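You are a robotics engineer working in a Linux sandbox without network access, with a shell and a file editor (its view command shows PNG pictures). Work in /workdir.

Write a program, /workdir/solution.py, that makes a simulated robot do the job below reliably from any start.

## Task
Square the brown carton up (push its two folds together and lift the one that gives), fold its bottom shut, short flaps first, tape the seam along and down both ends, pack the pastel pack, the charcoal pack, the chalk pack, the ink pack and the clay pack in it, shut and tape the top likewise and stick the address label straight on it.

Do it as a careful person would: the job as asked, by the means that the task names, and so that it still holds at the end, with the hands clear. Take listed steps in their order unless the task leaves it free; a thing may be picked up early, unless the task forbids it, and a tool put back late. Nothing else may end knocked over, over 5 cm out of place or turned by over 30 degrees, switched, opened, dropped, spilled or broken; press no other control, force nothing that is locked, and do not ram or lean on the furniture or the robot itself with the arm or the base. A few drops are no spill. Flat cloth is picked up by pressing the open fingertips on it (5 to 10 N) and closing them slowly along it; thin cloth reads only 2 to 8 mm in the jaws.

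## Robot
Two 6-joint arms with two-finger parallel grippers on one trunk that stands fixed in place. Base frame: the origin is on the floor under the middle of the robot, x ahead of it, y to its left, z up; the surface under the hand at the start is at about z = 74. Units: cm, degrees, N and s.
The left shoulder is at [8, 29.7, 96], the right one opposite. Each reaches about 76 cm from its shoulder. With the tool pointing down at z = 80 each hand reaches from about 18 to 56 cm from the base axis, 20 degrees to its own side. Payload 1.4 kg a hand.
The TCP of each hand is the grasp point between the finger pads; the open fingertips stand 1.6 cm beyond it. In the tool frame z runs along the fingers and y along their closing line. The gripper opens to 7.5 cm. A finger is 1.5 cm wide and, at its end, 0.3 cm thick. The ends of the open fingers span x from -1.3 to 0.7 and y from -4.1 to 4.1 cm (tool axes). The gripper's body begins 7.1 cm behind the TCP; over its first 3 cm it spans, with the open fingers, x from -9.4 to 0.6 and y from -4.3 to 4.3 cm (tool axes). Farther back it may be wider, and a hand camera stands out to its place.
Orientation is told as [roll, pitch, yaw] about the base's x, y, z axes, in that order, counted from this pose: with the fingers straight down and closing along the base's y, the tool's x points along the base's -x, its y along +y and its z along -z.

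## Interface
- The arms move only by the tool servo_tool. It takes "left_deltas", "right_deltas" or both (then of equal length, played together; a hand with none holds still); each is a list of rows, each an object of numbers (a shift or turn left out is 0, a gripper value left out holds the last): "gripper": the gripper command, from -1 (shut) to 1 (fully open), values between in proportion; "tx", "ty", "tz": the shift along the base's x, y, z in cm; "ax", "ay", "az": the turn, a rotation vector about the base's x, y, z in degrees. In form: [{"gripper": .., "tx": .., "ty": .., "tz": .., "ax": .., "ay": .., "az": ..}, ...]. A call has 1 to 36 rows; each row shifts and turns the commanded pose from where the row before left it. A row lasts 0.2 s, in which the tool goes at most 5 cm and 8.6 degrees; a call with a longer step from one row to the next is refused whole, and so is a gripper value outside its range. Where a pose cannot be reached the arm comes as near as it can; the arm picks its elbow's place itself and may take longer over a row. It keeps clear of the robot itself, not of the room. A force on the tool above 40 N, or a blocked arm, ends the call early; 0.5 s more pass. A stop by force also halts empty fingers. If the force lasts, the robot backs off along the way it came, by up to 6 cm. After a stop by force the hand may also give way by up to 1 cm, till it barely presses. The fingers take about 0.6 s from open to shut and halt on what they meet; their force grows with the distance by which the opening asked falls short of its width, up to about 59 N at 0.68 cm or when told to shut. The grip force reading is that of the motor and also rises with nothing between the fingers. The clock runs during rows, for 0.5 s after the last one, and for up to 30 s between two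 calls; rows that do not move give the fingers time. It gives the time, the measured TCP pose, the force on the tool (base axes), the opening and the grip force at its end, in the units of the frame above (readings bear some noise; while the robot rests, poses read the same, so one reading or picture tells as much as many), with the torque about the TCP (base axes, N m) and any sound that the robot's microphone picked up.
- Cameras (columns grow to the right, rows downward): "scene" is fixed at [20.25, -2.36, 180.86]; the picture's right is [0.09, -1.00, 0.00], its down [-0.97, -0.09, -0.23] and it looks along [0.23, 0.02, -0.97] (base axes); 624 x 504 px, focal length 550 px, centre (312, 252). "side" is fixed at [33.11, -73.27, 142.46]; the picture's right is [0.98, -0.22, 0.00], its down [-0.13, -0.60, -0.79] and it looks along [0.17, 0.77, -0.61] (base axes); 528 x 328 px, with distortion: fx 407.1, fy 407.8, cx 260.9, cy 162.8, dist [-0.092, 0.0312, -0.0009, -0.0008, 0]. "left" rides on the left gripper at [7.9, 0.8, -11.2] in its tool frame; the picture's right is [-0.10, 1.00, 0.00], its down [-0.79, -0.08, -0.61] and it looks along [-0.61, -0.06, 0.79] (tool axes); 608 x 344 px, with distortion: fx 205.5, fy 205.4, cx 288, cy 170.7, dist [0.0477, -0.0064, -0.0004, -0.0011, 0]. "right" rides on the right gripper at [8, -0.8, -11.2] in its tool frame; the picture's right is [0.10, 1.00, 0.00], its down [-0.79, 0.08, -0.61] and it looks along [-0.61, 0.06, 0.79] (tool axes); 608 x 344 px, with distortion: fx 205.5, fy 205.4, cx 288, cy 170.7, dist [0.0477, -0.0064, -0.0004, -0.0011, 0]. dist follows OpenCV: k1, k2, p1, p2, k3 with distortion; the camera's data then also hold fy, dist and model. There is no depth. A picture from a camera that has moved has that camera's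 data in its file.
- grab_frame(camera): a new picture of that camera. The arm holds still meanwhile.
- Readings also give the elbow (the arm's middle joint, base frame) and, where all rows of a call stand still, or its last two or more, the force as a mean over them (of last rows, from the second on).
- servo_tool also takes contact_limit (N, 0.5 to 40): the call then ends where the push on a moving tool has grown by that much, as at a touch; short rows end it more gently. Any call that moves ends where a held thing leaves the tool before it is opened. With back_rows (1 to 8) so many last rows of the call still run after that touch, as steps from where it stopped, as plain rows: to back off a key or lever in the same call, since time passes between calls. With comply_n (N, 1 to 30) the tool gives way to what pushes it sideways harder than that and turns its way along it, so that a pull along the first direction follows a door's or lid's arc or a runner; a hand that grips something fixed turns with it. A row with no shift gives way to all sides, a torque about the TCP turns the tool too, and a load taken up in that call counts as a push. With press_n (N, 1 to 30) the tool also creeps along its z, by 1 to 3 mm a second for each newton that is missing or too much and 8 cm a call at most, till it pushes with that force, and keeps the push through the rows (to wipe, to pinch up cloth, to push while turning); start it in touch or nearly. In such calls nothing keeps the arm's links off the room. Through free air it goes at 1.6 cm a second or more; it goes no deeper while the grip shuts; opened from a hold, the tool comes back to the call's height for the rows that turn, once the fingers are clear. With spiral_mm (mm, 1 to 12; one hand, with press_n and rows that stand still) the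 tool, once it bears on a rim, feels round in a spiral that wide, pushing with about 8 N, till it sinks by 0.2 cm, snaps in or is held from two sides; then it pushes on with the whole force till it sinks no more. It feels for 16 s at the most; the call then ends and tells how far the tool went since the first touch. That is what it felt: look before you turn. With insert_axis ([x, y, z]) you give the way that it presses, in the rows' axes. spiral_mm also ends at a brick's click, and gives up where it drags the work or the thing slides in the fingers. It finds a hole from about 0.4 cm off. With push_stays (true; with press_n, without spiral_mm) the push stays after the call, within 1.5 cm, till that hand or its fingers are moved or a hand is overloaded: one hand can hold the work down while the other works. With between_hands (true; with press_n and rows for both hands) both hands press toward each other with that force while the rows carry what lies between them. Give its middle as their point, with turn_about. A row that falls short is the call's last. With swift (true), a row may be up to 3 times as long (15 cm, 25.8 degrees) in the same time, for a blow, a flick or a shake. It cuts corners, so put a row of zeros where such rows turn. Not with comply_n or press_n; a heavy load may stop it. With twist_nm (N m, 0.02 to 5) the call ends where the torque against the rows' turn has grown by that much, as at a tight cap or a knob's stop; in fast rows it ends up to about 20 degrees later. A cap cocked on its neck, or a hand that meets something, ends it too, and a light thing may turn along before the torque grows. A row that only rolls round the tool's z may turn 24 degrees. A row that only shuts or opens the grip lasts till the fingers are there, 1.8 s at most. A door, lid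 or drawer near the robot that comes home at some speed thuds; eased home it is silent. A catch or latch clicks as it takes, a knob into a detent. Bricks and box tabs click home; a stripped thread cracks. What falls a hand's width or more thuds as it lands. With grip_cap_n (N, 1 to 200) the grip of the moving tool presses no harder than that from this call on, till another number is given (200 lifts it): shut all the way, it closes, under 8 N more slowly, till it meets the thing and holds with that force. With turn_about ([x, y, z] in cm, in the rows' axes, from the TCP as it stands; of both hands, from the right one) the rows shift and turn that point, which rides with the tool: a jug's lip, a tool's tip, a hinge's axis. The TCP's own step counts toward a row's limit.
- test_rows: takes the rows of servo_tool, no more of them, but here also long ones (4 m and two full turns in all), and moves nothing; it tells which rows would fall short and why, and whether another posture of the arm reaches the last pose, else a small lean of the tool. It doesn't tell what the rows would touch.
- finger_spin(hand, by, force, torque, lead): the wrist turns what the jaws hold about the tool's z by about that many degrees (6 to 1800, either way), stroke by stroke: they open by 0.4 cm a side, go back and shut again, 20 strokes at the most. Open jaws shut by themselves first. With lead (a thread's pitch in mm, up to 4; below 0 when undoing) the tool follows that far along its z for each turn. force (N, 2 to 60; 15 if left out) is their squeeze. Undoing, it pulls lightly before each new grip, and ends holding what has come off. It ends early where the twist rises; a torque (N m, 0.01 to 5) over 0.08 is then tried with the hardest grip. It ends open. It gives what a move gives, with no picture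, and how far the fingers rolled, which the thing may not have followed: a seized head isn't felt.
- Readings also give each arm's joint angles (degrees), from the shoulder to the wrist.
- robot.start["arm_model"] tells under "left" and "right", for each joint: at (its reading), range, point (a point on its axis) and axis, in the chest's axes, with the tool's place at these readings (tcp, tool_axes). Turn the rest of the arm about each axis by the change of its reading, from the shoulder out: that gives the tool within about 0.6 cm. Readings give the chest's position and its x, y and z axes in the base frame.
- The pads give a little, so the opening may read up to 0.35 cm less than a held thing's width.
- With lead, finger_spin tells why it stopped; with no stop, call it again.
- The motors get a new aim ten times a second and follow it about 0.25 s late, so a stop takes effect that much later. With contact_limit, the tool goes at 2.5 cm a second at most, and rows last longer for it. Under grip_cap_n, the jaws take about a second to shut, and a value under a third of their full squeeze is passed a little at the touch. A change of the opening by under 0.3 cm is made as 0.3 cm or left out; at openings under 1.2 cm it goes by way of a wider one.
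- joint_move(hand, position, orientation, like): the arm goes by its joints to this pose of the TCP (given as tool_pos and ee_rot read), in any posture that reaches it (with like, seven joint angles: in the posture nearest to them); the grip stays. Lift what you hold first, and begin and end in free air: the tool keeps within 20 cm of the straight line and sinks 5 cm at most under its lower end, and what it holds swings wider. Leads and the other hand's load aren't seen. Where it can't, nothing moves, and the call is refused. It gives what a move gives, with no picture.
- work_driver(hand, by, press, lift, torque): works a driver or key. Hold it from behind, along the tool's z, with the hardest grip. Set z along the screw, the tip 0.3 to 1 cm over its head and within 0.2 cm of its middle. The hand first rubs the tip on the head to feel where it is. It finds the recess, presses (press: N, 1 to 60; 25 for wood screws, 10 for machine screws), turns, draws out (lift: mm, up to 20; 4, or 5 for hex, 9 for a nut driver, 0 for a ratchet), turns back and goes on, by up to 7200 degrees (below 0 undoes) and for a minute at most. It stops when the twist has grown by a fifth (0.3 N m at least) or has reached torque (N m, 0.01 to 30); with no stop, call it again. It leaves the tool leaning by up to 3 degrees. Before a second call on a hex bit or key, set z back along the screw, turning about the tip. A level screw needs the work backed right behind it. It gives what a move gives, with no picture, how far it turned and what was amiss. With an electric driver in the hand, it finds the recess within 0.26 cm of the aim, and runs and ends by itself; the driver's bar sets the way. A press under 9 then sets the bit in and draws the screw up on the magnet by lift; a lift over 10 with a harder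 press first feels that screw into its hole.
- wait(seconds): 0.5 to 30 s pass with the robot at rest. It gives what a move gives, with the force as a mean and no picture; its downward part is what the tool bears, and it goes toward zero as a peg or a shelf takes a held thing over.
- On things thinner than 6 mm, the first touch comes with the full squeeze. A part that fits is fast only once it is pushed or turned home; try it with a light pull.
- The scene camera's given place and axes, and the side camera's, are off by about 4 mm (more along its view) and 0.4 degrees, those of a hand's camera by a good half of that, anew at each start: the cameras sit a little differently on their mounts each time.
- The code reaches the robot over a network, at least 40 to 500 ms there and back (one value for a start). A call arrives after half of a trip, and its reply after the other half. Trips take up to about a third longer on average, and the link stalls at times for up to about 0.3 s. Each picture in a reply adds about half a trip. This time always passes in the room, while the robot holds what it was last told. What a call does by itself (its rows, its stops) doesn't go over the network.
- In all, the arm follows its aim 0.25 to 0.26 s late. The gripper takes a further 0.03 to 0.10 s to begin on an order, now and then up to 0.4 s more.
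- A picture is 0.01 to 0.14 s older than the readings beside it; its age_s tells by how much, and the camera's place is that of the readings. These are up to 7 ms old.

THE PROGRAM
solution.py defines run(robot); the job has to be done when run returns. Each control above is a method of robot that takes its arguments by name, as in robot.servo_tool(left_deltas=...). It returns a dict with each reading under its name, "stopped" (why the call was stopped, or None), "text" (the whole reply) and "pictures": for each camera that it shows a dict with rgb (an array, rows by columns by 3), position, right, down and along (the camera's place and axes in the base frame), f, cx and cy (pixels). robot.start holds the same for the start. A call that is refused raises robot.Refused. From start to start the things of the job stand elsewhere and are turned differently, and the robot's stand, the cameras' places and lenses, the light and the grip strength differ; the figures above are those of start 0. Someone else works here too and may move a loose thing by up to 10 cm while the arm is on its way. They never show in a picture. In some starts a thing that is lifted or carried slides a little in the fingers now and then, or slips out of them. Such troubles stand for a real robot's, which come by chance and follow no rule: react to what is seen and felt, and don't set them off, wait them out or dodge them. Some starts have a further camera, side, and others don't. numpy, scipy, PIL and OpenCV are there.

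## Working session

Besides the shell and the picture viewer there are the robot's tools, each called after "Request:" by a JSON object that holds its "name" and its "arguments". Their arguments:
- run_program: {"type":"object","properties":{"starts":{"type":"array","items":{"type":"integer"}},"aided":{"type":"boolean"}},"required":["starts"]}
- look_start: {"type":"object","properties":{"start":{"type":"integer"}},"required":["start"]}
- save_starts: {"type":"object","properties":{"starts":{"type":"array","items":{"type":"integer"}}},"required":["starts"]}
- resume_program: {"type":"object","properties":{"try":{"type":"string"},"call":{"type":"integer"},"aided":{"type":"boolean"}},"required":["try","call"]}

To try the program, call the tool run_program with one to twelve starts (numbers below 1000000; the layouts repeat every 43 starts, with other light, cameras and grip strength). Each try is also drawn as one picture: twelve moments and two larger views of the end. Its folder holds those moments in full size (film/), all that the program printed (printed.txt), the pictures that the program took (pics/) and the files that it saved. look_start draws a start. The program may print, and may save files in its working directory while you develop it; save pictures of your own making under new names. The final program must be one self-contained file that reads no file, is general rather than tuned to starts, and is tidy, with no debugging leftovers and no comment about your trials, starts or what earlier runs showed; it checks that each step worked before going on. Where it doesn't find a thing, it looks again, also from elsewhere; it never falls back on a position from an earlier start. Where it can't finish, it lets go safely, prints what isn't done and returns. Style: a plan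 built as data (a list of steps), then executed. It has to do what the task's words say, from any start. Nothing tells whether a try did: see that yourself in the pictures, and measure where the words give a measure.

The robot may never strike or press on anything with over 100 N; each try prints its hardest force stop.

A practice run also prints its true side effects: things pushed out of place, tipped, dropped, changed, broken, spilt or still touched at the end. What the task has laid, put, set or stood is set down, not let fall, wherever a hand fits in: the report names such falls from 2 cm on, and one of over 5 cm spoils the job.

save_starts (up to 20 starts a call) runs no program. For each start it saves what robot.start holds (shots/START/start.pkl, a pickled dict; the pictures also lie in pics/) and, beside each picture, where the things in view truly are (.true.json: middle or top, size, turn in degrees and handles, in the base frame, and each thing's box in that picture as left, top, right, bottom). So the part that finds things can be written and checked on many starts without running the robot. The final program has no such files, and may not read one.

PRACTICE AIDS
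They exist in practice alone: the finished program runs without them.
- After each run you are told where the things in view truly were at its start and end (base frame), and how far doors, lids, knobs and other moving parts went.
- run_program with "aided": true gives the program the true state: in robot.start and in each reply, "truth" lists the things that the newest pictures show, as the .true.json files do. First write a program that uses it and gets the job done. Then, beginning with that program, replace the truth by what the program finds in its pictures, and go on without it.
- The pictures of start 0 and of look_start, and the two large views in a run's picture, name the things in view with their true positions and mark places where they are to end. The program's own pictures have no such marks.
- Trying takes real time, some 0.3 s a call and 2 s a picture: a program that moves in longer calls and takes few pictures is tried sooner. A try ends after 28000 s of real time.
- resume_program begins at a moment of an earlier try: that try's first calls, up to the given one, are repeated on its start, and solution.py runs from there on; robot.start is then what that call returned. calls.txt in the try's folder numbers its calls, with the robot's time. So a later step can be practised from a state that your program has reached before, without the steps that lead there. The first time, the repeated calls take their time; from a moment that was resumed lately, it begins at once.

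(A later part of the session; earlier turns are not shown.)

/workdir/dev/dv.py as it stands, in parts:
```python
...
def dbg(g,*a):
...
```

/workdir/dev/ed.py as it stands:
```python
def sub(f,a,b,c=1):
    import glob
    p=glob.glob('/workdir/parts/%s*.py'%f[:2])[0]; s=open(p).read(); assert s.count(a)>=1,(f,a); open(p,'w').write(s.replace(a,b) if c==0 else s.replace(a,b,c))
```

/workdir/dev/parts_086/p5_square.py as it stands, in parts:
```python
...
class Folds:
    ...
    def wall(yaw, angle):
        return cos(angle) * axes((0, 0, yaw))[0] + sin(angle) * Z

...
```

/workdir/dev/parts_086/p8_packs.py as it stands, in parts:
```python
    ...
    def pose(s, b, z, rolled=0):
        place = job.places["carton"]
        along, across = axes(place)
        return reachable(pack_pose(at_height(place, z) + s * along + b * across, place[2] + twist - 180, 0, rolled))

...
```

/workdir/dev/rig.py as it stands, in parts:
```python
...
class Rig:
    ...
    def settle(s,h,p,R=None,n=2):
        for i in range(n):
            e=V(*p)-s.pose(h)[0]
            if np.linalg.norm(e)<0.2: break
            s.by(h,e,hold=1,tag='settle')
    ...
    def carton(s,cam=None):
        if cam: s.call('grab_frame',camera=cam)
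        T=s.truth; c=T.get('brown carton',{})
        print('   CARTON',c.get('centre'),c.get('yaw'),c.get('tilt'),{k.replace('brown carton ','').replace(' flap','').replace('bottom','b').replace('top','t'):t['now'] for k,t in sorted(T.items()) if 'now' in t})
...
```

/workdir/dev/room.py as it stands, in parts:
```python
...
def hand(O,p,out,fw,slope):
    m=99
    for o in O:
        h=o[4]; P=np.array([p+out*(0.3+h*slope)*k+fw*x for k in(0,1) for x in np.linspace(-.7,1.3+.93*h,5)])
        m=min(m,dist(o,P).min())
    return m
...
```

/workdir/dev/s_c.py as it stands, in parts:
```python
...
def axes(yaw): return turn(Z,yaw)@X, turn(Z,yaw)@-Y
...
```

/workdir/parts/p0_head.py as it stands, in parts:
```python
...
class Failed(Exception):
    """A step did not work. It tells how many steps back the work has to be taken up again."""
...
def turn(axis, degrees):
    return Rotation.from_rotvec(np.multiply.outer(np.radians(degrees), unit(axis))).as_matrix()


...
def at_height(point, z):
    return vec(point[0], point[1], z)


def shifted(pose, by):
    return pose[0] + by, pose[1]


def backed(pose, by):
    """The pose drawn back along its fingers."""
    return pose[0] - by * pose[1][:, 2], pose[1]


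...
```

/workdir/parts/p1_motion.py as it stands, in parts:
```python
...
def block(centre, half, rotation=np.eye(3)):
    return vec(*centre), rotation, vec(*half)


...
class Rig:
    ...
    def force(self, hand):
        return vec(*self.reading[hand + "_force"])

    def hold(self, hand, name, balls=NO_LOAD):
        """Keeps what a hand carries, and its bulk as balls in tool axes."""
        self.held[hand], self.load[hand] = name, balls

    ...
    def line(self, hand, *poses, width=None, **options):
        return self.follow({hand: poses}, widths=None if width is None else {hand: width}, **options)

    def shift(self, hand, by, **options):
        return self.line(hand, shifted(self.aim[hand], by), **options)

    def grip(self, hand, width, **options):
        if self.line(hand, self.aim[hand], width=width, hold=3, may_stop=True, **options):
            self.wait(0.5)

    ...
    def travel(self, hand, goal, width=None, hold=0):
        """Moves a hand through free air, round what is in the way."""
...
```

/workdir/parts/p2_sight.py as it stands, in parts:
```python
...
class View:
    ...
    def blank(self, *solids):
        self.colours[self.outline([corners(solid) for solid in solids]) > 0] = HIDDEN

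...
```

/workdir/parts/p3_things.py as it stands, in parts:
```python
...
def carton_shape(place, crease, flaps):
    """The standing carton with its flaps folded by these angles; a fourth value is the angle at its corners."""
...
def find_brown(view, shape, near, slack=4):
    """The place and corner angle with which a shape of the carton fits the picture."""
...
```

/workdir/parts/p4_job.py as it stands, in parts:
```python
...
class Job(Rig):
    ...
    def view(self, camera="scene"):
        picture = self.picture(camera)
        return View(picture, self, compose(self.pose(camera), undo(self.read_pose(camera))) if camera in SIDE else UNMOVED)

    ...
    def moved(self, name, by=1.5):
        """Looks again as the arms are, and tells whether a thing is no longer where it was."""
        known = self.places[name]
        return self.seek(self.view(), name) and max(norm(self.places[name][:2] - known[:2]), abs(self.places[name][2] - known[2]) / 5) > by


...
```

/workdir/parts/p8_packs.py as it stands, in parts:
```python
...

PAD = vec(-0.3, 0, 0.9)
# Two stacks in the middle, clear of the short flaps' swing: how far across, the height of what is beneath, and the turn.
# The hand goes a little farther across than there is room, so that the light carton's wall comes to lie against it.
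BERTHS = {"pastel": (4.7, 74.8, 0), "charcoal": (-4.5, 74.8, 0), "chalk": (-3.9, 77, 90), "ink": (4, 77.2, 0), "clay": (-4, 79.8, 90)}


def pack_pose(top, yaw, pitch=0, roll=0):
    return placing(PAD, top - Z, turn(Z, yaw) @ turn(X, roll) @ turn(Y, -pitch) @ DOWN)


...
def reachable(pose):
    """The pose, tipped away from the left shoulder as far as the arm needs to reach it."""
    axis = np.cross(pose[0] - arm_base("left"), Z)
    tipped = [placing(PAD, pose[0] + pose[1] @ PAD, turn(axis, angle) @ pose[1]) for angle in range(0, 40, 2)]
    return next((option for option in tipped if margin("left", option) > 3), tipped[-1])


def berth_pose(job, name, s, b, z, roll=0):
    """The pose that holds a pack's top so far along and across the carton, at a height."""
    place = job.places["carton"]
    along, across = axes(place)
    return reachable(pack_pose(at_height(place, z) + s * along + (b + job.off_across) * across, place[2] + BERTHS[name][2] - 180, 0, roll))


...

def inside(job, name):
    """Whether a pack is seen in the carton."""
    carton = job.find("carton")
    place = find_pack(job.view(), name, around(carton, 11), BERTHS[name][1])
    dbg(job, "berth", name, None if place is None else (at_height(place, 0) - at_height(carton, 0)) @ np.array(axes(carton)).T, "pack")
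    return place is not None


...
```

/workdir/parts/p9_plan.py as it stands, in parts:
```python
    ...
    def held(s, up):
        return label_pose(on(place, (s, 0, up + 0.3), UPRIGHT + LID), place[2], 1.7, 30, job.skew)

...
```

```bash
cd /workdir; for d in runs/136_start*; do echo "== $d"; grep -E "stowed (ink|clay|chalk)|berth (ink|clay|chalk)" $d/log.txt | cut -c1-110; done | head -120
```

```text
== runs/136_start3
== runs/136_start30
[537 t808] stowed chalk 0.4 [1.6 0.9 3.1] | s 0.0 b -3.1 z [78.3, 81.2] yaw 89 tilt 1
[544 t816] berth chalk [0.1 0.4] | s -0.1 b -3.1 z [77.2, 80.3] yaw 89 tilt 2
[576 t864] stowed ink 0.0 [-4.6  1.6  3.4] | s -0.4 b 4.1 z [77.1, 81.7] yaw 0 tilt 8
[583 t873] berth ink [-0.2  3.9] | s -0.4 b 3.8 z [77.1, 81.1] yaw 0 tilt 0
[616 t916] stowed clay 0.8 [-0.9  0.6  2.5] | s -0.4 b -3.6 z [79.9, 83.4] yaw -90 tilt 9
[623 t923] berth clay [-0.4 -2. ] | s -0.4 b -3.8 z [79.7, 82.3] yaw -90 tilt 2
== runs/136_start37
[530 t837] stowed chalk 0.2 [0.8 1.  2.9] | s -0.1 b -3.0 z [77.5, 81.5] yaw -90 tilt 8
[537 t845] berth chalk [ 0.1 -3.3] | s -0.1 b -3.1 z [77.0, 80.1] yaw -90 tilt 2
[562 t883] stowed ink 2.0 [-2.6  0.9  8. ] | s -0.5 b 5.2 z [80.0, 84.8] yaw 0 tilt 12
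[594 t936] stowed ink 2.0 [-2.8 -1.1  7.7] | s -0.6 b 5.1 z [79.9, 84.7] yaw 0 tilt 12
[625 t990] stowed ink 2.8 [-2.8 -1.4 16.2] | s -0.2 b 5.2 z [79.9, 84.4] yaw 0 tilt 8
== runs/136_start43
[502 t762] stowed chalk 0.4 [ 5.   2.5 19. ] | s -0.5 b -3.3 z [78.2, 81.4] yaw -89 tilt 3
[509 t771] berth chalk [-0.5 -3.6] | s -0.6 b -3.4 z [77.0, 79.8] yaw -90 tilt 0
[546 t823] stowed ink 1.0 [-2.3 -0.4  1.6] | s 0.5 b 4.1 z [77.2, 83.2] yaw 0 tilt 17
[553 t831] berth ink [1.  3.6] | s 0.9 b 3.7 z [77.1, 81.1] yaw 5 tilt 0
[587 t878] stowed clay -0.3 [ 2.5 -0.8 11.6] | s -0.3 b -3.9 z [79.6, 82.2] yaw -90 tilt 2
[594 t887] berth clay [-1.4 -4.1] | s -1.4 b -4.0 z [79.7, 82.1] yaw 88 tilt 0
== runs/136_start48
[512 t708] stowed chalk 0.8 [0.4 1.1 5.1] | s -0.1 b -3.1 z [76.7, 80.9] yaw -90 tilt 9
[519 t715] berth chalk [-1.3 -2.2] | s -0.1 b -3.2 z [76.9, 79.7] yaw -89 tilt 0
[540 t742] stowed ink 0.5 [-0.8 -0.4  4. ] | s 0.4 b 4.3 z [77.1, 81.9] yaw 0 tilt 10
[547 t749] berth ink [0.5 3.6] | s 0.7 b 3.7 z [77.1, 81.1] yaw 2 tilt 0
[570 t776] stowed clay 0.1 [0.6 1.1 3.6] | s 0.4 b -3.7 z [79.7, 83.2] yaw -89 tilt 9
[577 t783] berth clay [-0.8 -2.4] | s 0.4 b -3.8 z [79.7, 82.1] yaw -89 tilt 0
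== runs/136_start52
[514 t707] stowed chalk 0.6 [ 3.5 -0.9 18.5] | s -1.5 b -3.3 z [76.8, 81.0] yaw -89 tilt 8
[521 t714] berth chalk [-1.3 -3.6] | s -1.4 b -3.2 z [76.8, 79.9] yaw -90 tilt 2
[558 t765] stowed ink 0.2 [ 0.2 -3.4  8.5] | s 0.7 b 4.4 z [76.8, 81.8] yaw -2 tilt 10
[565 t773] berth ink [0.4 4.2] | s 0.6 b 4.0 z [76.8, 81.1] yaw -1 tilt 3
[617 t849] stowed clay 2.7 [-0.7  5.6 19.4] | s -0.5 b -0.6 z [83.0, 85.6] yaw -87 tilt 2
[652 t907] stowed clay 2.8 [-2.4  4.7 21. ] | s -0.2 b -1.6 z [82.8, 85.6] yaw -89 tilt 3
[687 t963] stowed clay 2.8 [-1.8  6.1 18.5] | s -0.4 b -0.7 z [82.9, 85.9] yaw -86 tilt 4
== runs/136_start55
[504 t706] stowed chalk 0.5 [0.3 1.1 3. ] | s 0.0 b -3.0 z [77.1, 80.8] yaw -88 tilt 9
[511 t714] berth chalk [ 0.1 -3.1] | s 0.1 b -2.9 z [76.9, 80.0] yaw -89 tilt 2
[546 t765] stowed ink -0.2 [-1.6 -1.3  1.4] | s 0.3 b 4.1 z [77.4, 82.0] yaw -1 tilt 9
[553 t771] berth ink [0.  4.2] | s 0.3 b 4.0 z [77.1, 81.1] yaw 0 tilt 0
[627 t947] stowed clay -0.2 [ 4.1  1.2 12.9] | s 0.3 b -3.9 z [79.6, 82.3] yaw -90 tilt 2
[634 t954] berth clay [ 0.1 -3.7] | s 0.1 b -3.9 z [79.7, 82.3] yaw -90 tilt 2
== runs/136_start57
[504 t751] stowed chalk 0.4 [0.7 0.3 3.1] | s -0.4 b -3.3 z [77.7, 80.7] yaw -90 tilt 1
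[511 t759] berth chalk [ 0.  -3.6] | s -0.3 b -3.4 z [76.9, 79.9] yaw 89 tilt 2
[545 t812] stowed ink 1.2 [-1.  -0.7  0.8] | s -0.5 b 4.2 z [78.4, 83.0] yaw 0 tilt 9
[552 t821] berth ink [-0.2  3.9] | s -0.4 b 4.1 z [77.1, 81.1] yaw 1 tilt 0
[584 t866] stowed clay 0.9 [0.2 0.5 2.7] | s -0.4 b -3.7 z [79.7, 82.8] yaw -89 tilt 6
[591 t874] berth clay [-0.3 -3.8] | s -0.4 b -3.8 z [79.7, 82.1] yaw -90 tilt 0
== runs/136_start60
[533 t858] stowed chalk 0.4 [1.1 1.4 3.9] | s 0.7 b -3.2 z [76.9, 80.1] yaw 88 tilt 3
[540 t866] berth chalk [ 0.8 -3. ] | s 0.7 b -3.2 z [76.9, 80.0] yaw 88 tilt 2
[563 t904] stowed ink 1.8 [-3.8  1.6  7.4] | s 0.1 b 5.2 z [80.0, 84.8] yaw 0 tilt 11
[570 t913] berth ink [ 1.  -0.9] | s 0.5 b -1.3 z [79.8, 84.0] yaw 3 tilt 2
[590 t943] stowed clay 2.8 [ 2.1  1.9 23.2] | s 0.3 b -2.6 z [83.5, 86.3] yaw -90 tilt 3
[621 t999] stowed clay 2.8 [ 3.2  1.7 22.2] | s 0.4 b -2.5 z [83.5, 86.3] yaw -90 tilt 3
[653 t1057] stowed clay 2.7 [ 2.2  2.4 24.5] | s 0.3 b -3.6 z [83.4, 86.2] yaw 89 tilt 3
== runs/136_start7
== runs/136_start78
[524 t743] stowed chalk 0.4 [1.4 1.4 4.1] | s 0.2 b -3.3 z [77.1, 80.2] yaw -89 tilt 2
[531 t750] berth chalk [-0.4 -2.7] | s 0.2 b -3.3 z [77.2, 80.3] yaw -89 tilt 2
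[556 t783] stowed ink 0.8 [-3.4  0.5  5.5] | s -0.6 b 4.4 z [78.1, 82.8] yaw 0 tilt 10
[563 t791] berth ink None | s -0.5 b 4.1 z [77.1, 81.1] yaw 2 tilt 0
[597 t835] stowed clay 0.9 [2.7 0.3 5.6] | s 0.9 b -3.8 z [79.9, 84.0] yaw -90 tilt 14
[604 t841] berth clay [ 0.7 -3. ] | s 0.7 b -3.9 z [79.7, 82.3] yaw 89 tilt 2
== runs/136_start79
```

```bash
cd /workdir; cp -r parts parts_137; cat dev/ed.py; cat > dev/e.py <<'EOF'
from ed import sub
sub('p8','''# Two stacks in the middle, clear of the short flaps' swing: how far across, the height of what is beneath, and the turn.
# The hand goes a little farther across than there is room, so that the light carton's wall comes to lie against it.
BERTHS = {"pastel": (4.7, 74.8, 0), "charcoal": (-4.5, 74.8, 0), "chalk": (-3.9, 77, 90), "ink": (4, 77.2, 0), "clay": (-4, 79.8, 90)}
''','''# Two stacks in the middle, clear of the short flaps' swing: how far across a pack goes in and ends, the height of what
# is beneath it, and its turn. It goes a little farther than there is room, so that the light carton's wall comes to lie against the hand.
BERTHS = {"pastel": (1.5, 4.7, 74.8, 0), "charcoal": (-1.8, -4.5, 74.8, 0), "chalk": (-2.3, -3.9, 77, 90),
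          "ink": (3.4, 4.5, 77.2, 0), "clay": (-2.6, -4, 79.8, 90)}
''')
import re
s=open('/workdir/parts/p8_packs.py').read()
a=s.index('def berth_pose('); b=s.index('def inside(')
new='''def berth_pose(job, name, s, b, z):
    """The pose that holds a pack's top so far along and across the carton, at a height; the hand leans away from the wall."""
    place, (_, aside, _, twist) = job.places["carton"], BERTHS[name]
    top = on(place, (s, -b - job.off_across, z))
    return reachable(pack_pose(top, place[2] + twist - 180, 0, 0 if twist else 10 * np.sign(aside)))


def sight_carton(job, name):
    """Learns how far across from its known place the left hand's camera, between the long flaps, sees the carton."""
    place, size, (point, rotation), view = job.places["carton"], PACKS[name][1], job.pose("left"), job.view("left")
    view.blank(block(point + rotation[:, 2] * size[2] / 2, size / 2 + 0.4, rotation))
    seen = find_brown(view, lambda values: carton_shape(values, UPRIGHT, job.flaps), place, 0.3)
    dbg(job, "carton from the hand", None if seen is None else (at_height(seen - place, 0) @ np.array(axes(place)).T, seen[2:] - place[2:]))
    if seen is not None and abs(seen[2] - place[2]) < 10:
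        job.off_across = np.clip(at_height(seen - place, 0) @ axes(place)[1], -2.5, 2.5)


def lower_pack(job, name, way, leeway):
    """Lowers a pack through points (along, across, height), and lets go of it if it gets down to within the leeway."""
    start, *way = [berth_pose(job, name, *point) for point in way]
    job.line("left", start, speed=2, hold=1)
    job.settle("left", start[0], 0.3, 1)
    lag = (job.aim["left"][0] - job.pose("left")[0]) * (1, 1, 0)
    dbg(job, "entry", name, lag, "pack")
    job.line("left", *[shifted(pose, lag) for pose in way], speed=1.2, spin=5, hold=1)
    dbg(job, "lowered", name, job.pose("left")[0] - way[-1][0], job.force("left"), "pack")
    job.settle("left", way[-1][0], 0.3, 1)
    job.shift("left", -1.5 * Z, speed=0.7, hold=1)
    dbg(job, "stowed", name, job.pose("left")[0][2] - way[-1][0][2] + HOVER, job.force("left"), "pack")
    if job.pose("left")[0][2] < way[-1][0][2] - HOVER + leeway:
        job.grip("left", PACKS[name][1][1] + 0.9)
        job.hold("left", None)
    out = backed((job.pose("left")[0], way[-1][1]), 3.2)
    job.line("left", out, *[pose for pose in way[::-1] if pose[0][2] > out[0][2]], shifted(start, Z / 2), speed=2)


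def stow(job, name, offset):
    """Puts the pack in the hand into the carton, the hand's body before its camera. Where it is held up, it tries a little to the side."""
    size, (entry, aside, floor, twist) = PACKS[name][1], BERTHS[name]
    low, s = floor + size[2] + HOVER, np.clip(0.25 - offset, -0.8, 0.6)
    if twist:
        way = np.array([(0, entry + offset / 2, 86.5), (0, aside, 85.2), (0, aside, low)])
    else:
        way = np.array([(1.5, entry, 86.5), (1.5, entry, 84.2), (-0.8, entry, 83.6), (s, aside, max(82, low)), (s, aside, low)])
    over = partial(berth_pose, job, name, *way[0, :2])
    for _ in range(3):
        job.travel("left", over(94.5 + size[2]), hold=2)
        if not job.moved("carton"):
            break
    if not twist:
        sight_carton(job, name)
    job.line("left", over(94.5 + size[2]), over(91), speed=2)
    for nudge, leeway in ((0, 1.7), (0.9, 1.4), (-0.9, 1.2), (1.8, 1.2)):
        if job.held["left"]:
            lower_pack(job, name, way + nudge * np.sign(aside) * Y, leeway)
    job.line("left", over(97), speed=2)
    if job.held["left"]:
        raise Failed("the hand did not get down into the carton")


'''
s=s[:a]+new+s[b:]
s=s.replace('PAD = vec(-0.3, 0, 0.9)','PAD, HOVER = vec(-0.3, 0, 0.9), 1.2')
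open('/workdir/parts/p8_packs.py','w').write(s)
EOF
cd dev; python3 e.py; cat dv.py; grep -h seized ../runs/137*/log.txt | awk '{print $4,$5,$6}' | sort | awk '{a[$1]=a[$1]" "$3} END{for(k in a) print k,a[k]}'
```

```text
def sub(f,a,b,c=1):
    import glob
    p=glob.glob('/workdir/parts/%s*.py'%f[:2])[0]; s=open(p).read(); assert s.count(a)>=1,(f,a); open(p,'w').write(s.replace(a,b) if c==0 else s.replace(a,b,c))
"""dev layer: loads the parts into one namespace, adds logging, truth and checkpoints"""
import glob, pickle, os, sys, time
for _f in sorted(glob.glob('/workdir/parts/p*.py')): exec(compile(open(_f).read(),_f,'exec'),globals())
np.set_printoptions(precision=2,suppress=True,linewidth=220)
V=vec
class DRig(Job):
    def __init__(s,robot,n=0):
        Job.__init__(s,robot); s.n=n; s.truth={}; s.k=0; s.heed(robot.start); s.log=[]; s.tag=''
    def __getstate__(s): return {k:v for k,v in s.__dict__.items() if k!='robot'}
    def heed(s,r):
        for t in r.get('truth') or []: s.truth[t['name']]=t
        if r.get('pictures'):
            s.last={t['name']:t for t in r.get('truth') or []}; s.aided=bool(s.truth)
            if 'scene' in r['pictures'] and s.last:
                c,yaw,_,_=true_carton(s,s.last)
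                if c is not None and yaw==yaw: s.true_box=V(*c[:2],yaw)
    def call(s,control,**kw):
        s.n+=1; r=Rig.call(s,control,**kw); s.heed(r)
        for l in r.get('text','').split('\n'):
            if any(w in l.lower() for w in ('sound','heard','micro')): print('   SOUND [%d]'%s.n,l[:200])
        if control=='servo_tool' and 'out of reach' in r['text']: print('   !! [%d]'%s.n,[l[:200] for l in r['text'].split('\n') if 'out of reach' in l])
        elif r.get('stopped') and 'contact_limit' not in kw:
            print('   !! [%d]'%s.n,r['stopped'][:110])
            for h in SIDE: s.show(h)
        return r
    def route(s,h,goal,width):
        w=Rig.route(s,h,goal,width); q=np.array([np.interp(np.linspace(0,3,31),range(4),j) for j in w.T]).T; c=s.clearance(h,q,width)
        if c[3:-3].min()<2: print('   route',h,'[%d] clearance'%s.n,c[::3].round(1))
        return w
    def show(s,h,tag=''):
        p,R=s.pose(h); q,m=inverse(h,*s.aim[h])
        print(f"[{s.n}] {tag} {h[0]} t{s.reading['clock']} p{p.round(1)} e{(p-s.aim[h][0]).round(1)} r{turn_between(s.aim[h][1],R).round(0)} m{m:.0f} F{s.force(h)} w{s.width(h)}")
    def pic(s,cam,name=''):
        r=s.call('grab_frame',camera=cam); P=r['pictures'][cam]; s.k+=1; name=f'p{s.k:03d}_{name}_{cam}'
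        cv2.imwrite(name+'.png',P['rgb'][:,:,::-1])
        pickle.dump(dict(P=P,r={k:v for k,v in s.reading.items() if k not in('pictures','arm_model')},truth=r.get('truth'),aim=dict(s.aim),errors=s.errors,places=dict(s.places),n=s.n),open(name+'.pkl','wb'))
        return P
    def picture(s,camera): return s.pic(camera,s.tag)
    def save(s,name,extra=None):
        pickle.dump((s,extra),open(f'ck_{name}.pkl','wb')); print('CHECKPOINT',name,'call',s.n,'t',s.reading['clock'])
    def box(s,tag='',cam='scene'):
        r=s.call('grab_frame',camera=cam); T={t['name']:t for t in r['truth']}
        W={k:V(*T[n]['centre']) for k,n in (('f','brown carton'),('b','brown carton back wall'),('l','brown carton left wall'),('r','brown carton right wall')) if n in T}
        ax=[T[n]['axis'] for n in T if n.endswith('wall')]
        fl=' '.join('%s%s%d'%(k[13],k.split()[3][0],round(t['now'])) for k,t in sorted(T.items()) if k.endswith('flap') and abs(t['now'])>1.5)
        c=(W['f']+W['b'])/2 if 'f' in W and 'b' in W else (W['l']+W['r'])/2 if 'l' in W and 'r' in W else None
        yaw=T['brown carton']['yaw']%180 if 'brown carton' in T else None
        if tag is not None: print(tag,'c',None if c is None else c.round(1),'yaw',yaw,'axis',ax[:1],'shear',s.truth['brown carton left wall']['now'],fl,'F',s.force('left').round(),s.force('right').round())
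        return c,yaw
    def world(s):
        for k,t in s.truth.items():
            if k.endswith('pack') or k in('red tape gun','label feeder'):
                s.solids[k.split()[-2] if 'gun' not in k else 'gun']=block(t['centre'],V(*t['size'])/2,turn(Z,t['yaw']))
def old(robot,path):
    sys.path.insert(0,'/workdir/dev'); o=pickle.load(open('/workdir/runs/'+path,'rb'))
    s=DRig.__new__(DRig); s.robot=type('R',(),{'start':o.r}); Rig.__init__(s,s.robot); s.robot=robot; s.aim=dict(o.cmd); s.n=o.n; s.truth=o.truth; s.k=0; return s
def resume(robot,path):
    s,extra=pickle.load(open('/workdir/runs/'+path,'rb')); s.robot=robot; s.k=0; s.__dict__.setdefault('sounds',''); s.__dict__.setdefault('adrift',set()); s.__dict__.setdefault('loosened',False); s.__dict__.setdefault('off_across',0); s.solids.pop('mount',0); s.solids.pop('mast',0); s.solids.update(BODY); return s,extra
import contextlib, traceback
@contextlib.contextmanager
def logged():
    with open('log.txt','w',buffering=1) as f, contextlib.redirect_stdout(f):
        try: yield
        except Exception: traceback.print_exc(file=f)
def true_place(g,k):
    t=g.truth.get({'label':'address label','gun':'red tape gun','flat':'brown carton'}.get(k,k+' pack'))
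    if t is None: return None
    if k=='gun': return V(*t['handles'][0][:2],t['yaw'])
    if k=='flat': return V(*(V(*t['centre'])+7.5*V(cos(t['yaw']),sin(t['yaw']),0))[:2],t['yaw']+180)
    return V(*t['centre'][:2],t['yaw']+90)
def err(g,k,p=None):
    t=true_place(g,k); p=g.places.get(k) if p is None else p
    return None if t is None or p is None else V(*(p-t)[:2],wrap(p[2]-t[2],180)).round(1)
def true_carton(g,T):
    W={k:V(*T[n]['centre']) for k,n in (('f','brown carton'),('b','brown carton back wall'),('l','brown carton left wall'),('r','brown carton right wall')) if n in T}
    c=(W['f']+W['b'])/2 if 'f' in W and 'b' in W else (W['l']+W['r'])/2 if 'l' in W and 'r' in W else None
    sh=g.truth.get('brown carton left wall',{}).get('now',90); yaw=T['brown carton']['yaw']%180 if 'brown carton' in T else np.nan
    fl=' '.join('%s%s%d'%(k[13],k.split()[3][0],round(t['now'])) for k,t in sorted(T.items()) if k.endswith('flap') and abs(t['now'])>2.5)
    return c,yaw,sh,fl
class Stop(BaseException): pass
def go(g,first=0,until=99,patience=99):
    g.until,g.patience,g.troubles=until,patience,0
    try: print("UNDONE",execute(g,first))
    except Stop: pass
def fmt(a): return '%.1f'%a if isinstance(a,(float,np.floating)) else str(a.round(1)) if isinstance(a,np.ndarray) else str([fmt(x) for x in a]).replace("'",'') if isinstance(a,(list,tuple)) else str(a)
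def dbg(g,*a):
    if not isinstance(g,DRig): return
    if a[0]=='step': g.tag='s%02d'%a[1]; print('=====',a[1],PLAN[a[1]][0]); return
    if a[0]=='done':
        g.save('%02d'%a[1])
        if a[1]>=getattr(g,'until',99): raise Stop()
        return
    if a[0]=='trouble':
        t=traceback.extract_tb(sys.exc_info()[2]); print('TROUBLE [%d]'%g.n,type(sys.exc_info()[1]).__name__,' > '.join('%s:%d'%(f.name,f.lineno) for f in t[1:])); g.troubles=getattr(g,'troubles',0)+1
        if g.troubles>getattr(g,'patience',99): print(sys.exc_info()[1]); raise Stop()
        return
    key=a[-1] if isinstance(a[-1],str) and a[-1] in('truth','roller','pack','label','gun','slide') and len(a)>1 else None; s=' '.join(fmt(x) for x in (a[:-1] if key else a)); x=''
    try:
        if a[0] in('seek','seek near') and a[2] is not None:
            if a[1] in('carton','tube'):
                c,yaw,sh,fl=true_carton(g,g.last)
                if c is not None: x='err %s shear %d %s'%(fmt(V(*(a[2][:2]-c[:2]),wrap(a[2][2]-yaw,180))),sh,fl)
            elif a[1] in('label','gun','flat',*PACKS): x='err %s'%err(g,a[1],a[2])
        if key and g.aided:
            g.call('grab_frame',camera='right' if key in('roller','gun') else 'scene'); T=g.last
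            if key=='truth': c,yaw,sh,fl=true_carton(g,T); x='| c %s yaw %.0f shear %.0f %s'%(fmt(c),yaw,sh,fl)
            if key=='roller' and 'red tape gun' in T:
                p=g.true_box; t,B=axes(p); G=T['red tape gun']; H=V(*G['handles'][0])-V(*p[:2],g.crease+LID); d=V(*G['centre'])-V(*G['handles'][0])
                z=complex(d@t,d[2]); z=z/abs(z)*np.sqrt(max(9.51**2-(d@B)**2,1))*np.exp(1j*np.radians(18.9))*23.76/9.51
                x='| true '+fmt(V(H@t+z.real,H[2]+z.imag,H@B+2.5*d@B,np.degrees(np.angle(-z))-8.47))
            if key=='gun':
                G=T['red tape gun']; P=compose(g.pose('right'),undo(g.grasp)); H=(V(*G['handles'][0])-P[0])@P[1]; C=(V(*G['centre'])-P[0])@P[1]; x='| handle %s centre-handle %s'%(fmt(H),fmt(C-H))
            if key=='slide':
                g.call('grab_frame',camera='left'); t=g.truth[a[1]+' pack']; x='| %s yaw %d tilt %d'%(fmt(V(*t['centre'])),t['yaw']+90,t['tilt'])
            if key in('pack','label'):
                if key=='pack': g.call('grab_frame',camera='left')
                t=g.truth[a[1]+' pack' if key=='pack' else 'address label']; p=g.true_box; A,B=axes(p); d=V(*t['centre'])-V(*p[:2],0)
                x='| s %.1f b %.1f z %s yaw %d tilt %d'%(d@A,d@B,t['foot_top_z'],wrap(t['yaw']+90-p[2],180),t['tilt'])
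        if key=='roller': x+=' F '+fmt(g.force('right'))
    except Exception as e: x='?'+repr(e)
    print('[%d t%d]'%(g.n,g.reading['clock']),s,x)
del run
def run_plan(g,first=0,last=99):
    """dev executor: no retries, a checkpoint after each step"""
    for i,(words,step,*args) in list(enumerate(PLAN))[first:last+1]:
        g.tag='s%02d'%i; print('=====',i,words); step(g,*args); g.save('%02d'%i)
def auto(robot,run,ck):
    return resume(robot,'%s_%s/ck_%02d.pkl'%(run,os.path.basename(os.getcwd()).split('_')[1],ck))[0]
ink  -0.0 0 0 0.0 0.0 0.1 -0.6 0 0 0.2 0.2 -0.0 -0.2 0.2 -0.0
clay  -0.1 0.0 0.1 0.1 0.2 0.2 0.5 0.0 0.1 0.2 0.8 -0.0 -0.0
pastel  -0.0 -0.0 -0.0 -0.1 -0.1 -0.3 -0.5 0.1 0.1 0.1 0.2 -0.6
charcoal  -0.4 -0.4 -0.8 -1.1 0 0.0 0.1 0.1 0.1 -0.3 0
chalk  -0.1 -0.3 -0.7 -0.7 0.0 0.0 0.2 -0.2 -0.2 0.2 0 0.1
```

```bash
cd /workdir; cat > dev/e.py <<'EOF'
from ed import sub
sub('p8','for pose in way[::-1] if','for pose in way[-3::-1] if')
EOF
cd dev; python3 e.py; cat t1.py; ls ../runs/137_start51 | head -50; ls ../runs/137_start51 | wc -l; ls ../shots | head -50; du -sh ../runs; df -h /workdir | tail -1
```

```text
import mock2, dv, inspect, sys
from dv import *
old=dv.Job.route
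def route(s,h,goal,width):
    t=time.time(); w=old(s,h,goal,width); q=np.array([np.interp(np.linspace(0,3,31),range(4),j) for j in w.T]).T
    p=forward(h,q)[0]; L=np.abs(np.diff(w,axis=0)).max(-1).sum(); L0=np.abs(w[0]-w[-1]).max()
    if L>L0+40 or s.held[h]=='gun' and p[:,2].max()>100: print('  ',h,s.held[h],[f.function for f in inspect.stack()[2:4]],'L %d/%d'%(L,L0),'z',p[[0,-1],2].round(),p[:,2].max().round(),'%.1fs'%(time.time()-t))
    return w
dv.Job.route=route
for n in sys.argv[1:]: mock2.dry(int(n))
calls.txt
ck_00.pkl
ck_01.pkl
ck_02.pkl
ck_03.pkl
ck_04.pkl
ck_05.pkl
ck_06.pkl
ck_07.pkl
ck_08.pkl
ck_09.pkl
ck_10.pkl
ck_11.pkl
ck_12.pkl
ck_13.pkl
ck_14.pkl
ck_15.pkl
ck_16.pkl
ck_17.pkl
ck_18.pkl
ck_19.pkl
ck_20.pkl
ck_21.pkl
ck_22.pkl
ck_23.pkl
ck_24.pkl
ck_25.pkl
film.png
log.txt
p001_s00_scene.pkl
p001_s00_scene.png
p002_s00_scene.pkl
p002_s00_scene.png
p003_s00_scene.pkl
p003_s00_scene.png
p004_s00_side.pkl
p004_s00_side.png
p005_s00_right.pkl
p005_s00_right.png
p006_s01_left.pkl
p006_s01_left.png
p007_s01_left.pkl
p007_s01_left.png
p008_s01_left.pkl
p008_s01_left.png
p009_s01_left.pkl
p009_s01_left.png
p010_s01_left.pkl
p010_s01_left.png
p011_s01_left.pkl
385
0
1
10
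11
12
13
14
15
16
17
18
19
2
20
21
22
23
24
25
26
27
28
29
3
30
31
32
33
34
35
36
37
38
39
4
5
6
7
8
9
12G	../runs
/dev/vda        252G   13G   69G  16% /
```

```bash
cd /workdir; cat parts/p7*; cat dev/vw.py dev/S.sh
```

```text
# ---------------------------------------------------------------- the tape gun; a grasp is the hand's pose in the gun's axes

PLAIN = (vec(1.5, 0, -0.8), DOWN)
REVERSED = (vec(5, 0, -0.8), turn(Y, -25) @ np.diag([1.0, -1.0, -1.0]))
LEG_CONTRAST, SEAM_CONTRAST = 0.17, 0.07
GUN_BALLS = np.array([(*ROLL, 5.5), (23.3, -3, 1.3, 1.8), (23.3, -3, -1.3, 1.8), (19.5, 0, 0, 2.7)] + [(x, 0, 0, 1.5) for x in (-5, -2, 1, 4)])


def gun_grip(place, grasp, up=0):
    return compose((at_height(place, GUN_Z + up), turn(Z, place[2])), grasp)


def in_hand(grasp, points):
    return (points - grasp[0]) @ grasp[1]


def carrying(pose, grasp, weight=4.5, force=0 * Z):
    """The aim that makes up for the gun's weight and pushes its roller with a force."""
    loads = ((GUN_WEIGHT_AT, weight * Z), (ROLLER, force))
    q = sum(inverse("right", *pushing("right", pose, in_hand(grasp, spot), load))[0] for spot, load in loads) - inverse("right", *pose)[0]
    return forward("right", np.clip(q, JOINT_LOW + 1, JOINT_HIGH - 1))[:2]


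def gun_room(job, place, grasp):
    return job.room("right", [gun_grip(place, grasp, up) for up in (0, 8)], 6, ("table", "gun"))


def take_gun(job, grasp):
    for _ in range(3):
        known = job.places["gun"]
        job.travel("right", gun_grip(known, grasp, 6), width=6, hold=2)
        if not job.seek(job.view("right"), "gun"):
            job.seek(job.view(), "gun")
        if norm((job.places["gun"] - known)[:2]) < 2.5:
            break
    over, pose = (gun_grip(job.places["gun"], grasp, up) for up in (4, 0))
    if margin("right", over, pose) < 0:
        over, pose = (gun_grip((*job.places["gun"][:2], known[2]), grasp, up) for up in (4, 0))
    job.line("right", over, hold=1)
    job.settle("right", over[0], 0.3, 1)
    job.shift("right", -4 * Z, speed=1.5, hold=1)
    job.settle("right", pose[0], 0.25)
    job.grip("right", 0, grip_cap_n=200)
    dbg(job, "gun taken", job.width("right"), "truth")
    if not 1.7 < job.width("right") < 2.7:
        raise Failed("the fingers missed the gun's handle")
    job.forget("gun")
    job.places.setdefault("gun home", job.places["gun"])
    job.grasp = grasp
    job.hold("right", "gun", np.c_[in_hand(grasp, GUN_BALLS[:, :3]), GUN_BALLS[:, 3]])
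    job.line("right", *[carrying(shifted(pose, up * Z), grasp) for up in (2.5, 7)], speed=1.5)
    dbg(job, "lifted", "gun")


def put_gun(job, place):
    job.travel("right", carrying(gun_grip(place, job.grasp, 7), job.grasp))
    job.line("right", carrying(gun_grip(place, job.grasp, 2.5), job.grasp), speed=1.5)
    job.line("right", gun_grip(place, job.grasp, 0.2), speed=0.6, hold=1)
    job.grip("right", 6)
    job.hold("right", None)
    job.note("gun", place)
    job.line("right", gun_grip(place, job.grasp, 7))


def choose_gun_place(job):
    """A place beside the work where the gun lies turned so far that the hand can take it either way round."""
    def cost(place):
        centres = on(place, GUN_BALLS[:, :3], GUN_Z)
        gap = min((block_distance(job.solids[name], centres) - GUN_BALLS[:, 3]).min() for name in ("cloth", "feeder"))
        gap = min(gap, (norm(centres[:, :2] - job.work) - GUN_BALLS[:, 3]).min() - 16, centres[0, 0] - job.front - 4, place[0] - job.front,
                  *[(block_distance(solid, centres) - GUN_BALLS[:, 3]).min() - 2.5 for solid in in_the_way])
        return 0.1 * norm((place - job.places["gun"]) * (1, 1, 0.3)) + 3 * max(0, 3 - gap)

    def strain(place):
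        rooms = [gun_room(job, place, grasp) for grasp in (PLAIN, REVERSED)]
        return sum(0.5 * max(0, 14 - joints) + 3 * max(0, 1.5 - gap) for joints, gap in rooms)

    flat = choose_flat_place(job, "gun")
    in_the_way = (job.solids["carton"], standing(flat, (37.5, 25, 1.2)), standing(flat, (41, 14, 6)), block(lying_spot(job) - 6 * Y, (12.5, 12, 16)))
    return cheapest([vec(x, y, yaw) for x in range(20, 54, 2) for y in range(-52, -24, 2) for yaw in range(25, 95, 7)], cost, strain)


def fetch_gun(job, grasp):
    """Takes the gun. Where it lies wrongly for this grasp, it is first laid at its rest with the other one."""
    place, spare = job.find("gun"), PLAIN if grasp is REVERSED else REVERSED
    if gun_room(job, place, grasp)[0] < 0 < gun_room(job, place, spare)[0]:
        take_gun(job, spare)
        put_gun(job, job.places["gun rest"])
    take_gun(job, grasp)


def turn_gun(job):
    """Lays the gun so that the hand can take it the way that taping needs."""
    job.places["gun rest"] = choose_gun_place(job)
    fetch_gun(job, PLAIN)
    put_gun(job, job.places["gun rest"])


def return_gun(job):
    home = job.places["gun home"]
    fetch_gun(job, PLAIN)
    put_gun(job, home)
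    job.park("right")
    error = job.find("gun") - home
    if norm(error[:2]) > 3 or abs(wrap(error[2])) > 15:
        raise Failed("the gun is not back at its place")


def seam_pose(job, up, s=7.8):
    along = axes(job.places["carton"])[0]
    return placing(FACE, at_height(job.places["carton"], job.crease + LID + up) + s * along, frame(-sin(40) * along - cos(40) * Z, along))


def hold_seam(job):
    """Presses both long flaps flat with the open fingers of the left hand."""
    for _ in range(3):
        job.travel("left", seam_pose(job, 8), width=OPEN, hold=1)
        if not job.moved("carton"):
            break
    if astray(job.places["carton"][:3], vec(*job.work, TAPING_YAW)) > 2.2:
        raise Failed("the carton has been moved")
    job.line("left", seam_pose(job, 4.5), hold=1)
    job.settle("left", seam_pose(job, 4.5)[0])
    correction, force = 0 * Z, 10 if job.flaps["near"] == 90 else 17
    for up, share, width in ((3, 0.3, OPEN), (2, 0.55, OPEN), (1, 0.77, OPEN), (0.3, 1, OPEN), (0, 1, 6.2), (0, 1, 5)):
        job.line("left", pushing("left", shifted(seam_pose(job, up), correction), FACE, -share * force * Z), width=width, speed=1)
        error = job.pose("left")[0] - seam_pose(job, up)[0]
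        correction -= 0.6 * error * (1, 1, 0)
        dbg(job, "seam", error @ np.array([*axes(job.places["carton"]), Z]).T, "truth")
        if norm(error[:2]) > 3 or up + error[2] < -1.5:
            raise Failed("the fingers slid off the long flaps")
    gap = on(job.places["carton"], [(s, b, LID) for s in (-3.4, 0) for b in (-4.5, 4.5)], job.crease)
    inside, count = job.view().share([gap], "mat", "green", "blue", "red")
    dbg(job, "lid", 100 * inside, count)
    if error[2] > 1.5 or count > 200 and inside > 0.15:
        raise Failed("a long flap stayed open", back=2)


def find_held_gun(view, gun, along, across):
    """How far across the roller is seen from where a pose of the gun puts it."""
    def placed(values, points):
        return gun[0] + gun[1] @ ROLL + values[0] * along + values[1] * across + (points - ROLL) @ (turn(along, values[2]) @ gun[1]).T

    face = 2.5 * np.sign((view.origin - gun[0]) @ gun[1][:, 2])
    hub, roll, roller = disc(ROLL, 3.6, face, face), disc(ROLL, 5.3, -2.4, 2.4), disc(ROLLER, 1.2, face, face)
    layers = [(lambda values: [placed(values, hub)], view.weights(-1, red=1)),
              (lambda values: [placed(values, roll)], view.weights(red=0.5, orange=1, yellow=1, mat=-1)),
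              (lambda values: [placed(values, roller)], view.weights(-1, dark=1, grey=0.5, orange=0))]
    best = view.fit(layers, [(s, b, 0) for s in (-2, 0, 2) for b in (-2, 0, 2)], (1, 1, 3), lambda values: 2 * values[2] ** 2)
    share, count = view.share([placed(best, roll)], "red", "orange", "yellow")
    dbg(view, best, share, count)
    return (placed(best, ROLLER) - placed(0 * best, ROLLER)) @ across if share > 0.4 and count > 250 else None


class Roller:
    """Guides the gun's roller in the plane of the seam: s along it from the carton's middle, up from the lid.

    The gun's weight makes it hang towards the robot: by the lag, which the joints read, and by an offset, which they do not.
    """

    def __init__(self, job):
        self.job, self.lag, self.offset = job, 0, -0.7
        self.origin = at_height(job.places["carton"], job.crease + LID)
        self.along, self.across = axes(job.places["carton"])

    def sight(self, trust):
        """Looks how far to the side the gun hangs in the hand, and tells whether it was seen."""
        seen = find_held_gun(self.job.view(), compose(self.job.pose("right"), undo(REVERSED)), self.along, self.across)
        dbg(self.job, "sight", seen, self.offset)
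        if seen is not None:
            self.offset += trust * (np.clip(seen, -3.5, 2) - self.offset)
        return seen is not None

    def aim(self, s, up, tilt, ahead=0, lift=0):
        point = self.origin + s * self.along + up * Z + (0.6 * self.lag - self.offset) * self.across
        gun = placing(ROLLER, point, frame(-self.across, -cos(tilt) * self.along - sin(tilt) * Z))
        return carrying(compose(gun, REVERSED), REVERSED, 2.5, ahead * self.along + lift * Z)

    def go(self, *steps, speed=0.8):
        """Goes through steps of (s, up, the gun's tilt, force ahead, force up), and tells where the roller is."""
        self.job.line("right", *[self.aim(*step) for step in steps], speed=speed, spin=4)
        at = self.job.spot("right", in_hand(REVERSED, ROLLER)) - self.origin
        dbg(self.job, "roller", vec(*steps[-1]), vec(at @ self.along, at[2], at @ self.across), self.lag, None, "roller")
        if abs(at @ self.along - steps[-1][0]) < 2:
            self.lag = np.clip(0.6 * self.lag - self.offset - at @ self.across, -4, 4)
        return at @ self.along, at[2]


def tape_up_first_end(job, roller):
    """Rolls up the far end wall and over its edge. Where no tape is heard to run, it starts again a little to one side."""
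    job.travel("right", roller.aim(-17, 6, 45), hold=2)
    if not roller.sight(0.8) and not roller.sight(0.8):
        raise Failed("the gun is not seen in the hand")
    roller.go((-16.5, 3, 60), (-16, -2.5, 76), speed=2)
    low = -8.7 - roller.go((-15.7, -2.5, 76))[1]
    job.sounds = ""
    for roller.offset, last in zip(roller.offset + vec(0, -1.3, 1.3, 0), (False, False, False, True)):
        roller.go((-15.7, -2.5, 76), (-15.5, low, 76))
        wall, up = roller.go((-12.6, low, 76, 3), (-12.6, low, 76, 7))
        for height in np.arange(up + 2, 5, 1.2):
            s, up = roller.go((wall, height, np.interp(up, (-4, 0), (76, 71)), 6 if up < -1.5 else 4.5, 3))
            if s > wall + 1 or not last and up > -1.8 and "rip" not in job.sounds:
                break
        if s > wall + 1:
            break
    roller.go((wall + 2, 1.7, 69), (wall + 2, 1.2, 69, 0, -5))
    for s in np.linspace(wall + 2, -4.6, 4)[1:]:
        if roller.go((s, 1.2, 69, 0.5, -5))[0] < s - 3:
            raise Failed("the roller did not get over the first edge")


def anchor_pose(job, up, aside=4.2):
    return placing(TIP, on(job.places["carton"], (-3, -aside, 0.4 + up), job.crease + LID), leaning(268, 62, 0))


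def tape_down_second_end(job, roller):
    job.line("left", seam_pose(job, 0.5, 9.3), seam_pose(job, 3, 11), seam_pose(job, 4, 15), speed=1.5)
    job.shift("left", vec(3, 14, 0))
    for s in (-1, 2.5, 6):
        roller.go((s, 1.2, 60 - 2 * s, 0.5, -5))
        roller.sight(0.4)
    job.travel("left", anchor_pose(job, 3), width=3, hold=1)
    job.settle("left", anchor_pose(job, 3)[0], 0.3, 1)
    job.line("left", anchor_pose(job, 0), pushing("left", anchor_pose(job, 0), TIP, -18 * Z), speed=0.9)
    edge, level = roller.go((7, 1.2, 38, 0, -5))
    for goal in np.arange(7.8, 17, 0.8):
        s, up = roller.go((goal, 1.2, 38, 0, -5))
        if up < level - 1:
            break
        edge = s
    for up in (-0.7, 0, 0.7):
        if roller.go((edge + 1.6, level + up, 38))[1] > level - 2.8:
            break
    for up, force in ((-2.1, 4), (-2.1, 9), (-3.5, 10), (-5.2, 10), (-6.8, 10)):
        if roller.go((edge + 0.9, level + up, 38, -force))[1] > level - 0.8:
            raise Failed("the roller slipped back over the edge")
    roller.go((edge + 0.9, -5.5, 55, -7))
    roller.go((edge + 2.5, -5, 57))
    dbg(job, "cut", "truth")
    job.line("left", anchor_pose(job, 0), anchor_pose(job, 3, 7.5), speed=2)
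    dbg(job, "anchor off", "truth")
    job.travel("left", ASIDE)
    dbg(job, "aside", "truth")
    roller.go((edge + 3, 4, 50), (edge - 3, 8, 45), speed=2)
    dbg(job, "gun off", "truth")


def tape(job):
    steer(job, TAPING_YAW + 2)
    fetch_gun(job, REVERSED)
    job.find("carton")
    hold_seam(job)
    flaps, job.flaps = job.flaps, dict.fromkeys(FLAPS, 90)
    job.note("carton", job.places["carton"])
    job.moved("carton")
    roller = Roller(job)
    try:
        tape_up_first_end(job, roller)
    except Failed:
        job.flaps = flaps
        raise
    tape_down_second_end(job, roller)
    put_gun(job, job.places["gun rest"])
    job.find("carton")


def contrast(view, centre, along, across):
    """How much more orange, and how much glossier, a spot is than the card on both sides of it; nothing is known of a hidden spot."""
    tones = []
    for aside in (0, -5, 5):
        seen = view.outline([centre + aside * across + np.array([(0.6 * a * along + b * across) for a in (-1, 1) for b in (-1, 1)])]) > 0
        seen &= view.colours != HIDDEN
        tones.append(np.log(np.median(view.rgb[seen], 0) + 4) if seen.sum() > 5 else np.full(3, np.nan))
    red, _, blue = tones[0] - (tones[1] + tones[2]) / 2
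    return red - blue, red


def tape_leg(job, hand):
    """The contrasts down a hand's end of the carton, seen with that hand's camera."""
    place = job.places["carton"]
    along, across = axes(place)
    job.travel(hand, Clamp(job, job.crease + 2, 56, 0, 0).pose(hand, place, 4), width=0, hold=1)
    view, edge = job.view(hand), at_height(place, job.crease + LID) + SIDE[hand] * HALF_LONG * along
    dbg(job, hand, vec(*[100 * max(contrast(view, edge - down * Z, Z, across)) for down in range(1, 10)]).round())
    return vec(*[contrast(view, edge - down * Z, Z, across) for down in (1.5, 2.6, 3.7)])


def check_tape(job, yaw):
    """Turns the carton to the hands, and looks down both its ends and along the seam."""
    steer(job, yaw)
    bare = {f"{hand} end": tape_leg(job, hand).max(1) < LEG_CONTRAST for hand in SIDE}
    view, (along, across), top = job.view(), axes(job.places["carton"]), at_height(job.places["carton"], job.crease + LID)
    bare["seam"] = np.max([contrast(view, top + s * along, along, across) for s in range(-9, 10, 2)], 1) < SEAM_CONTRAST
    dbg(job, "tape", 100 * np.max([contrast(view, top + s * along, along, across) for s in range(-9, 10, 2)], 1))
    if bare["seam"].sum() > 6:
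        job.flaps.update(near=53, far=53)
    for name, spots in bare.items():
        if spots.any():
            raise Failed(f"the tape does not cover the {name}", back=1)
"""views of saved pictures"""
from dv import *
import dv
class FR(Rig):
    def __init__(s,D): s.reading=D['r']; s.errors=D['errors']; s.load=dict.fromkeys(SIDE,NO_LOAD)
def load(f):
    D=pickle.load(open(f if f.startswith('/') else glob.glob('/workdir/runs/'+f+'*.pkl')[0],'rb')); r=FR(D); cam=[c for c in('left','right','scene','side') if c in os.path.basename(f if f.startswith('/') else glob.glob('/workdir/runs/'+f+'*.pkl')[0]).split('_')[-1]][0]
    v=View(D['P'],r,compose(r.pose(cam),undo(r.read_pose(cam))) if cam in SIDE else UNMOVED); return v,D,r
def tc(D):
    T={t['name']:t for t in D['truth']}; g=type('G',(),{'truth':T}); c,yaw,sh,fl=true_carton(g,T); return V(*c[:2],yaw,sh) if c is not None else None
# usage: dev/S.sh RUN : troubles of a batch
for d in /workdir/runs/$1_start*; do echo "--- $(basename $d)"; grep -E "^=====|TROUBLE|Could|STRAY|!!|UNDONE|Error" $d/log.txt | awk '/^=====/{h=$2;next}{print "s" h,$0}' | cut -c1-${W:-170}; done
```

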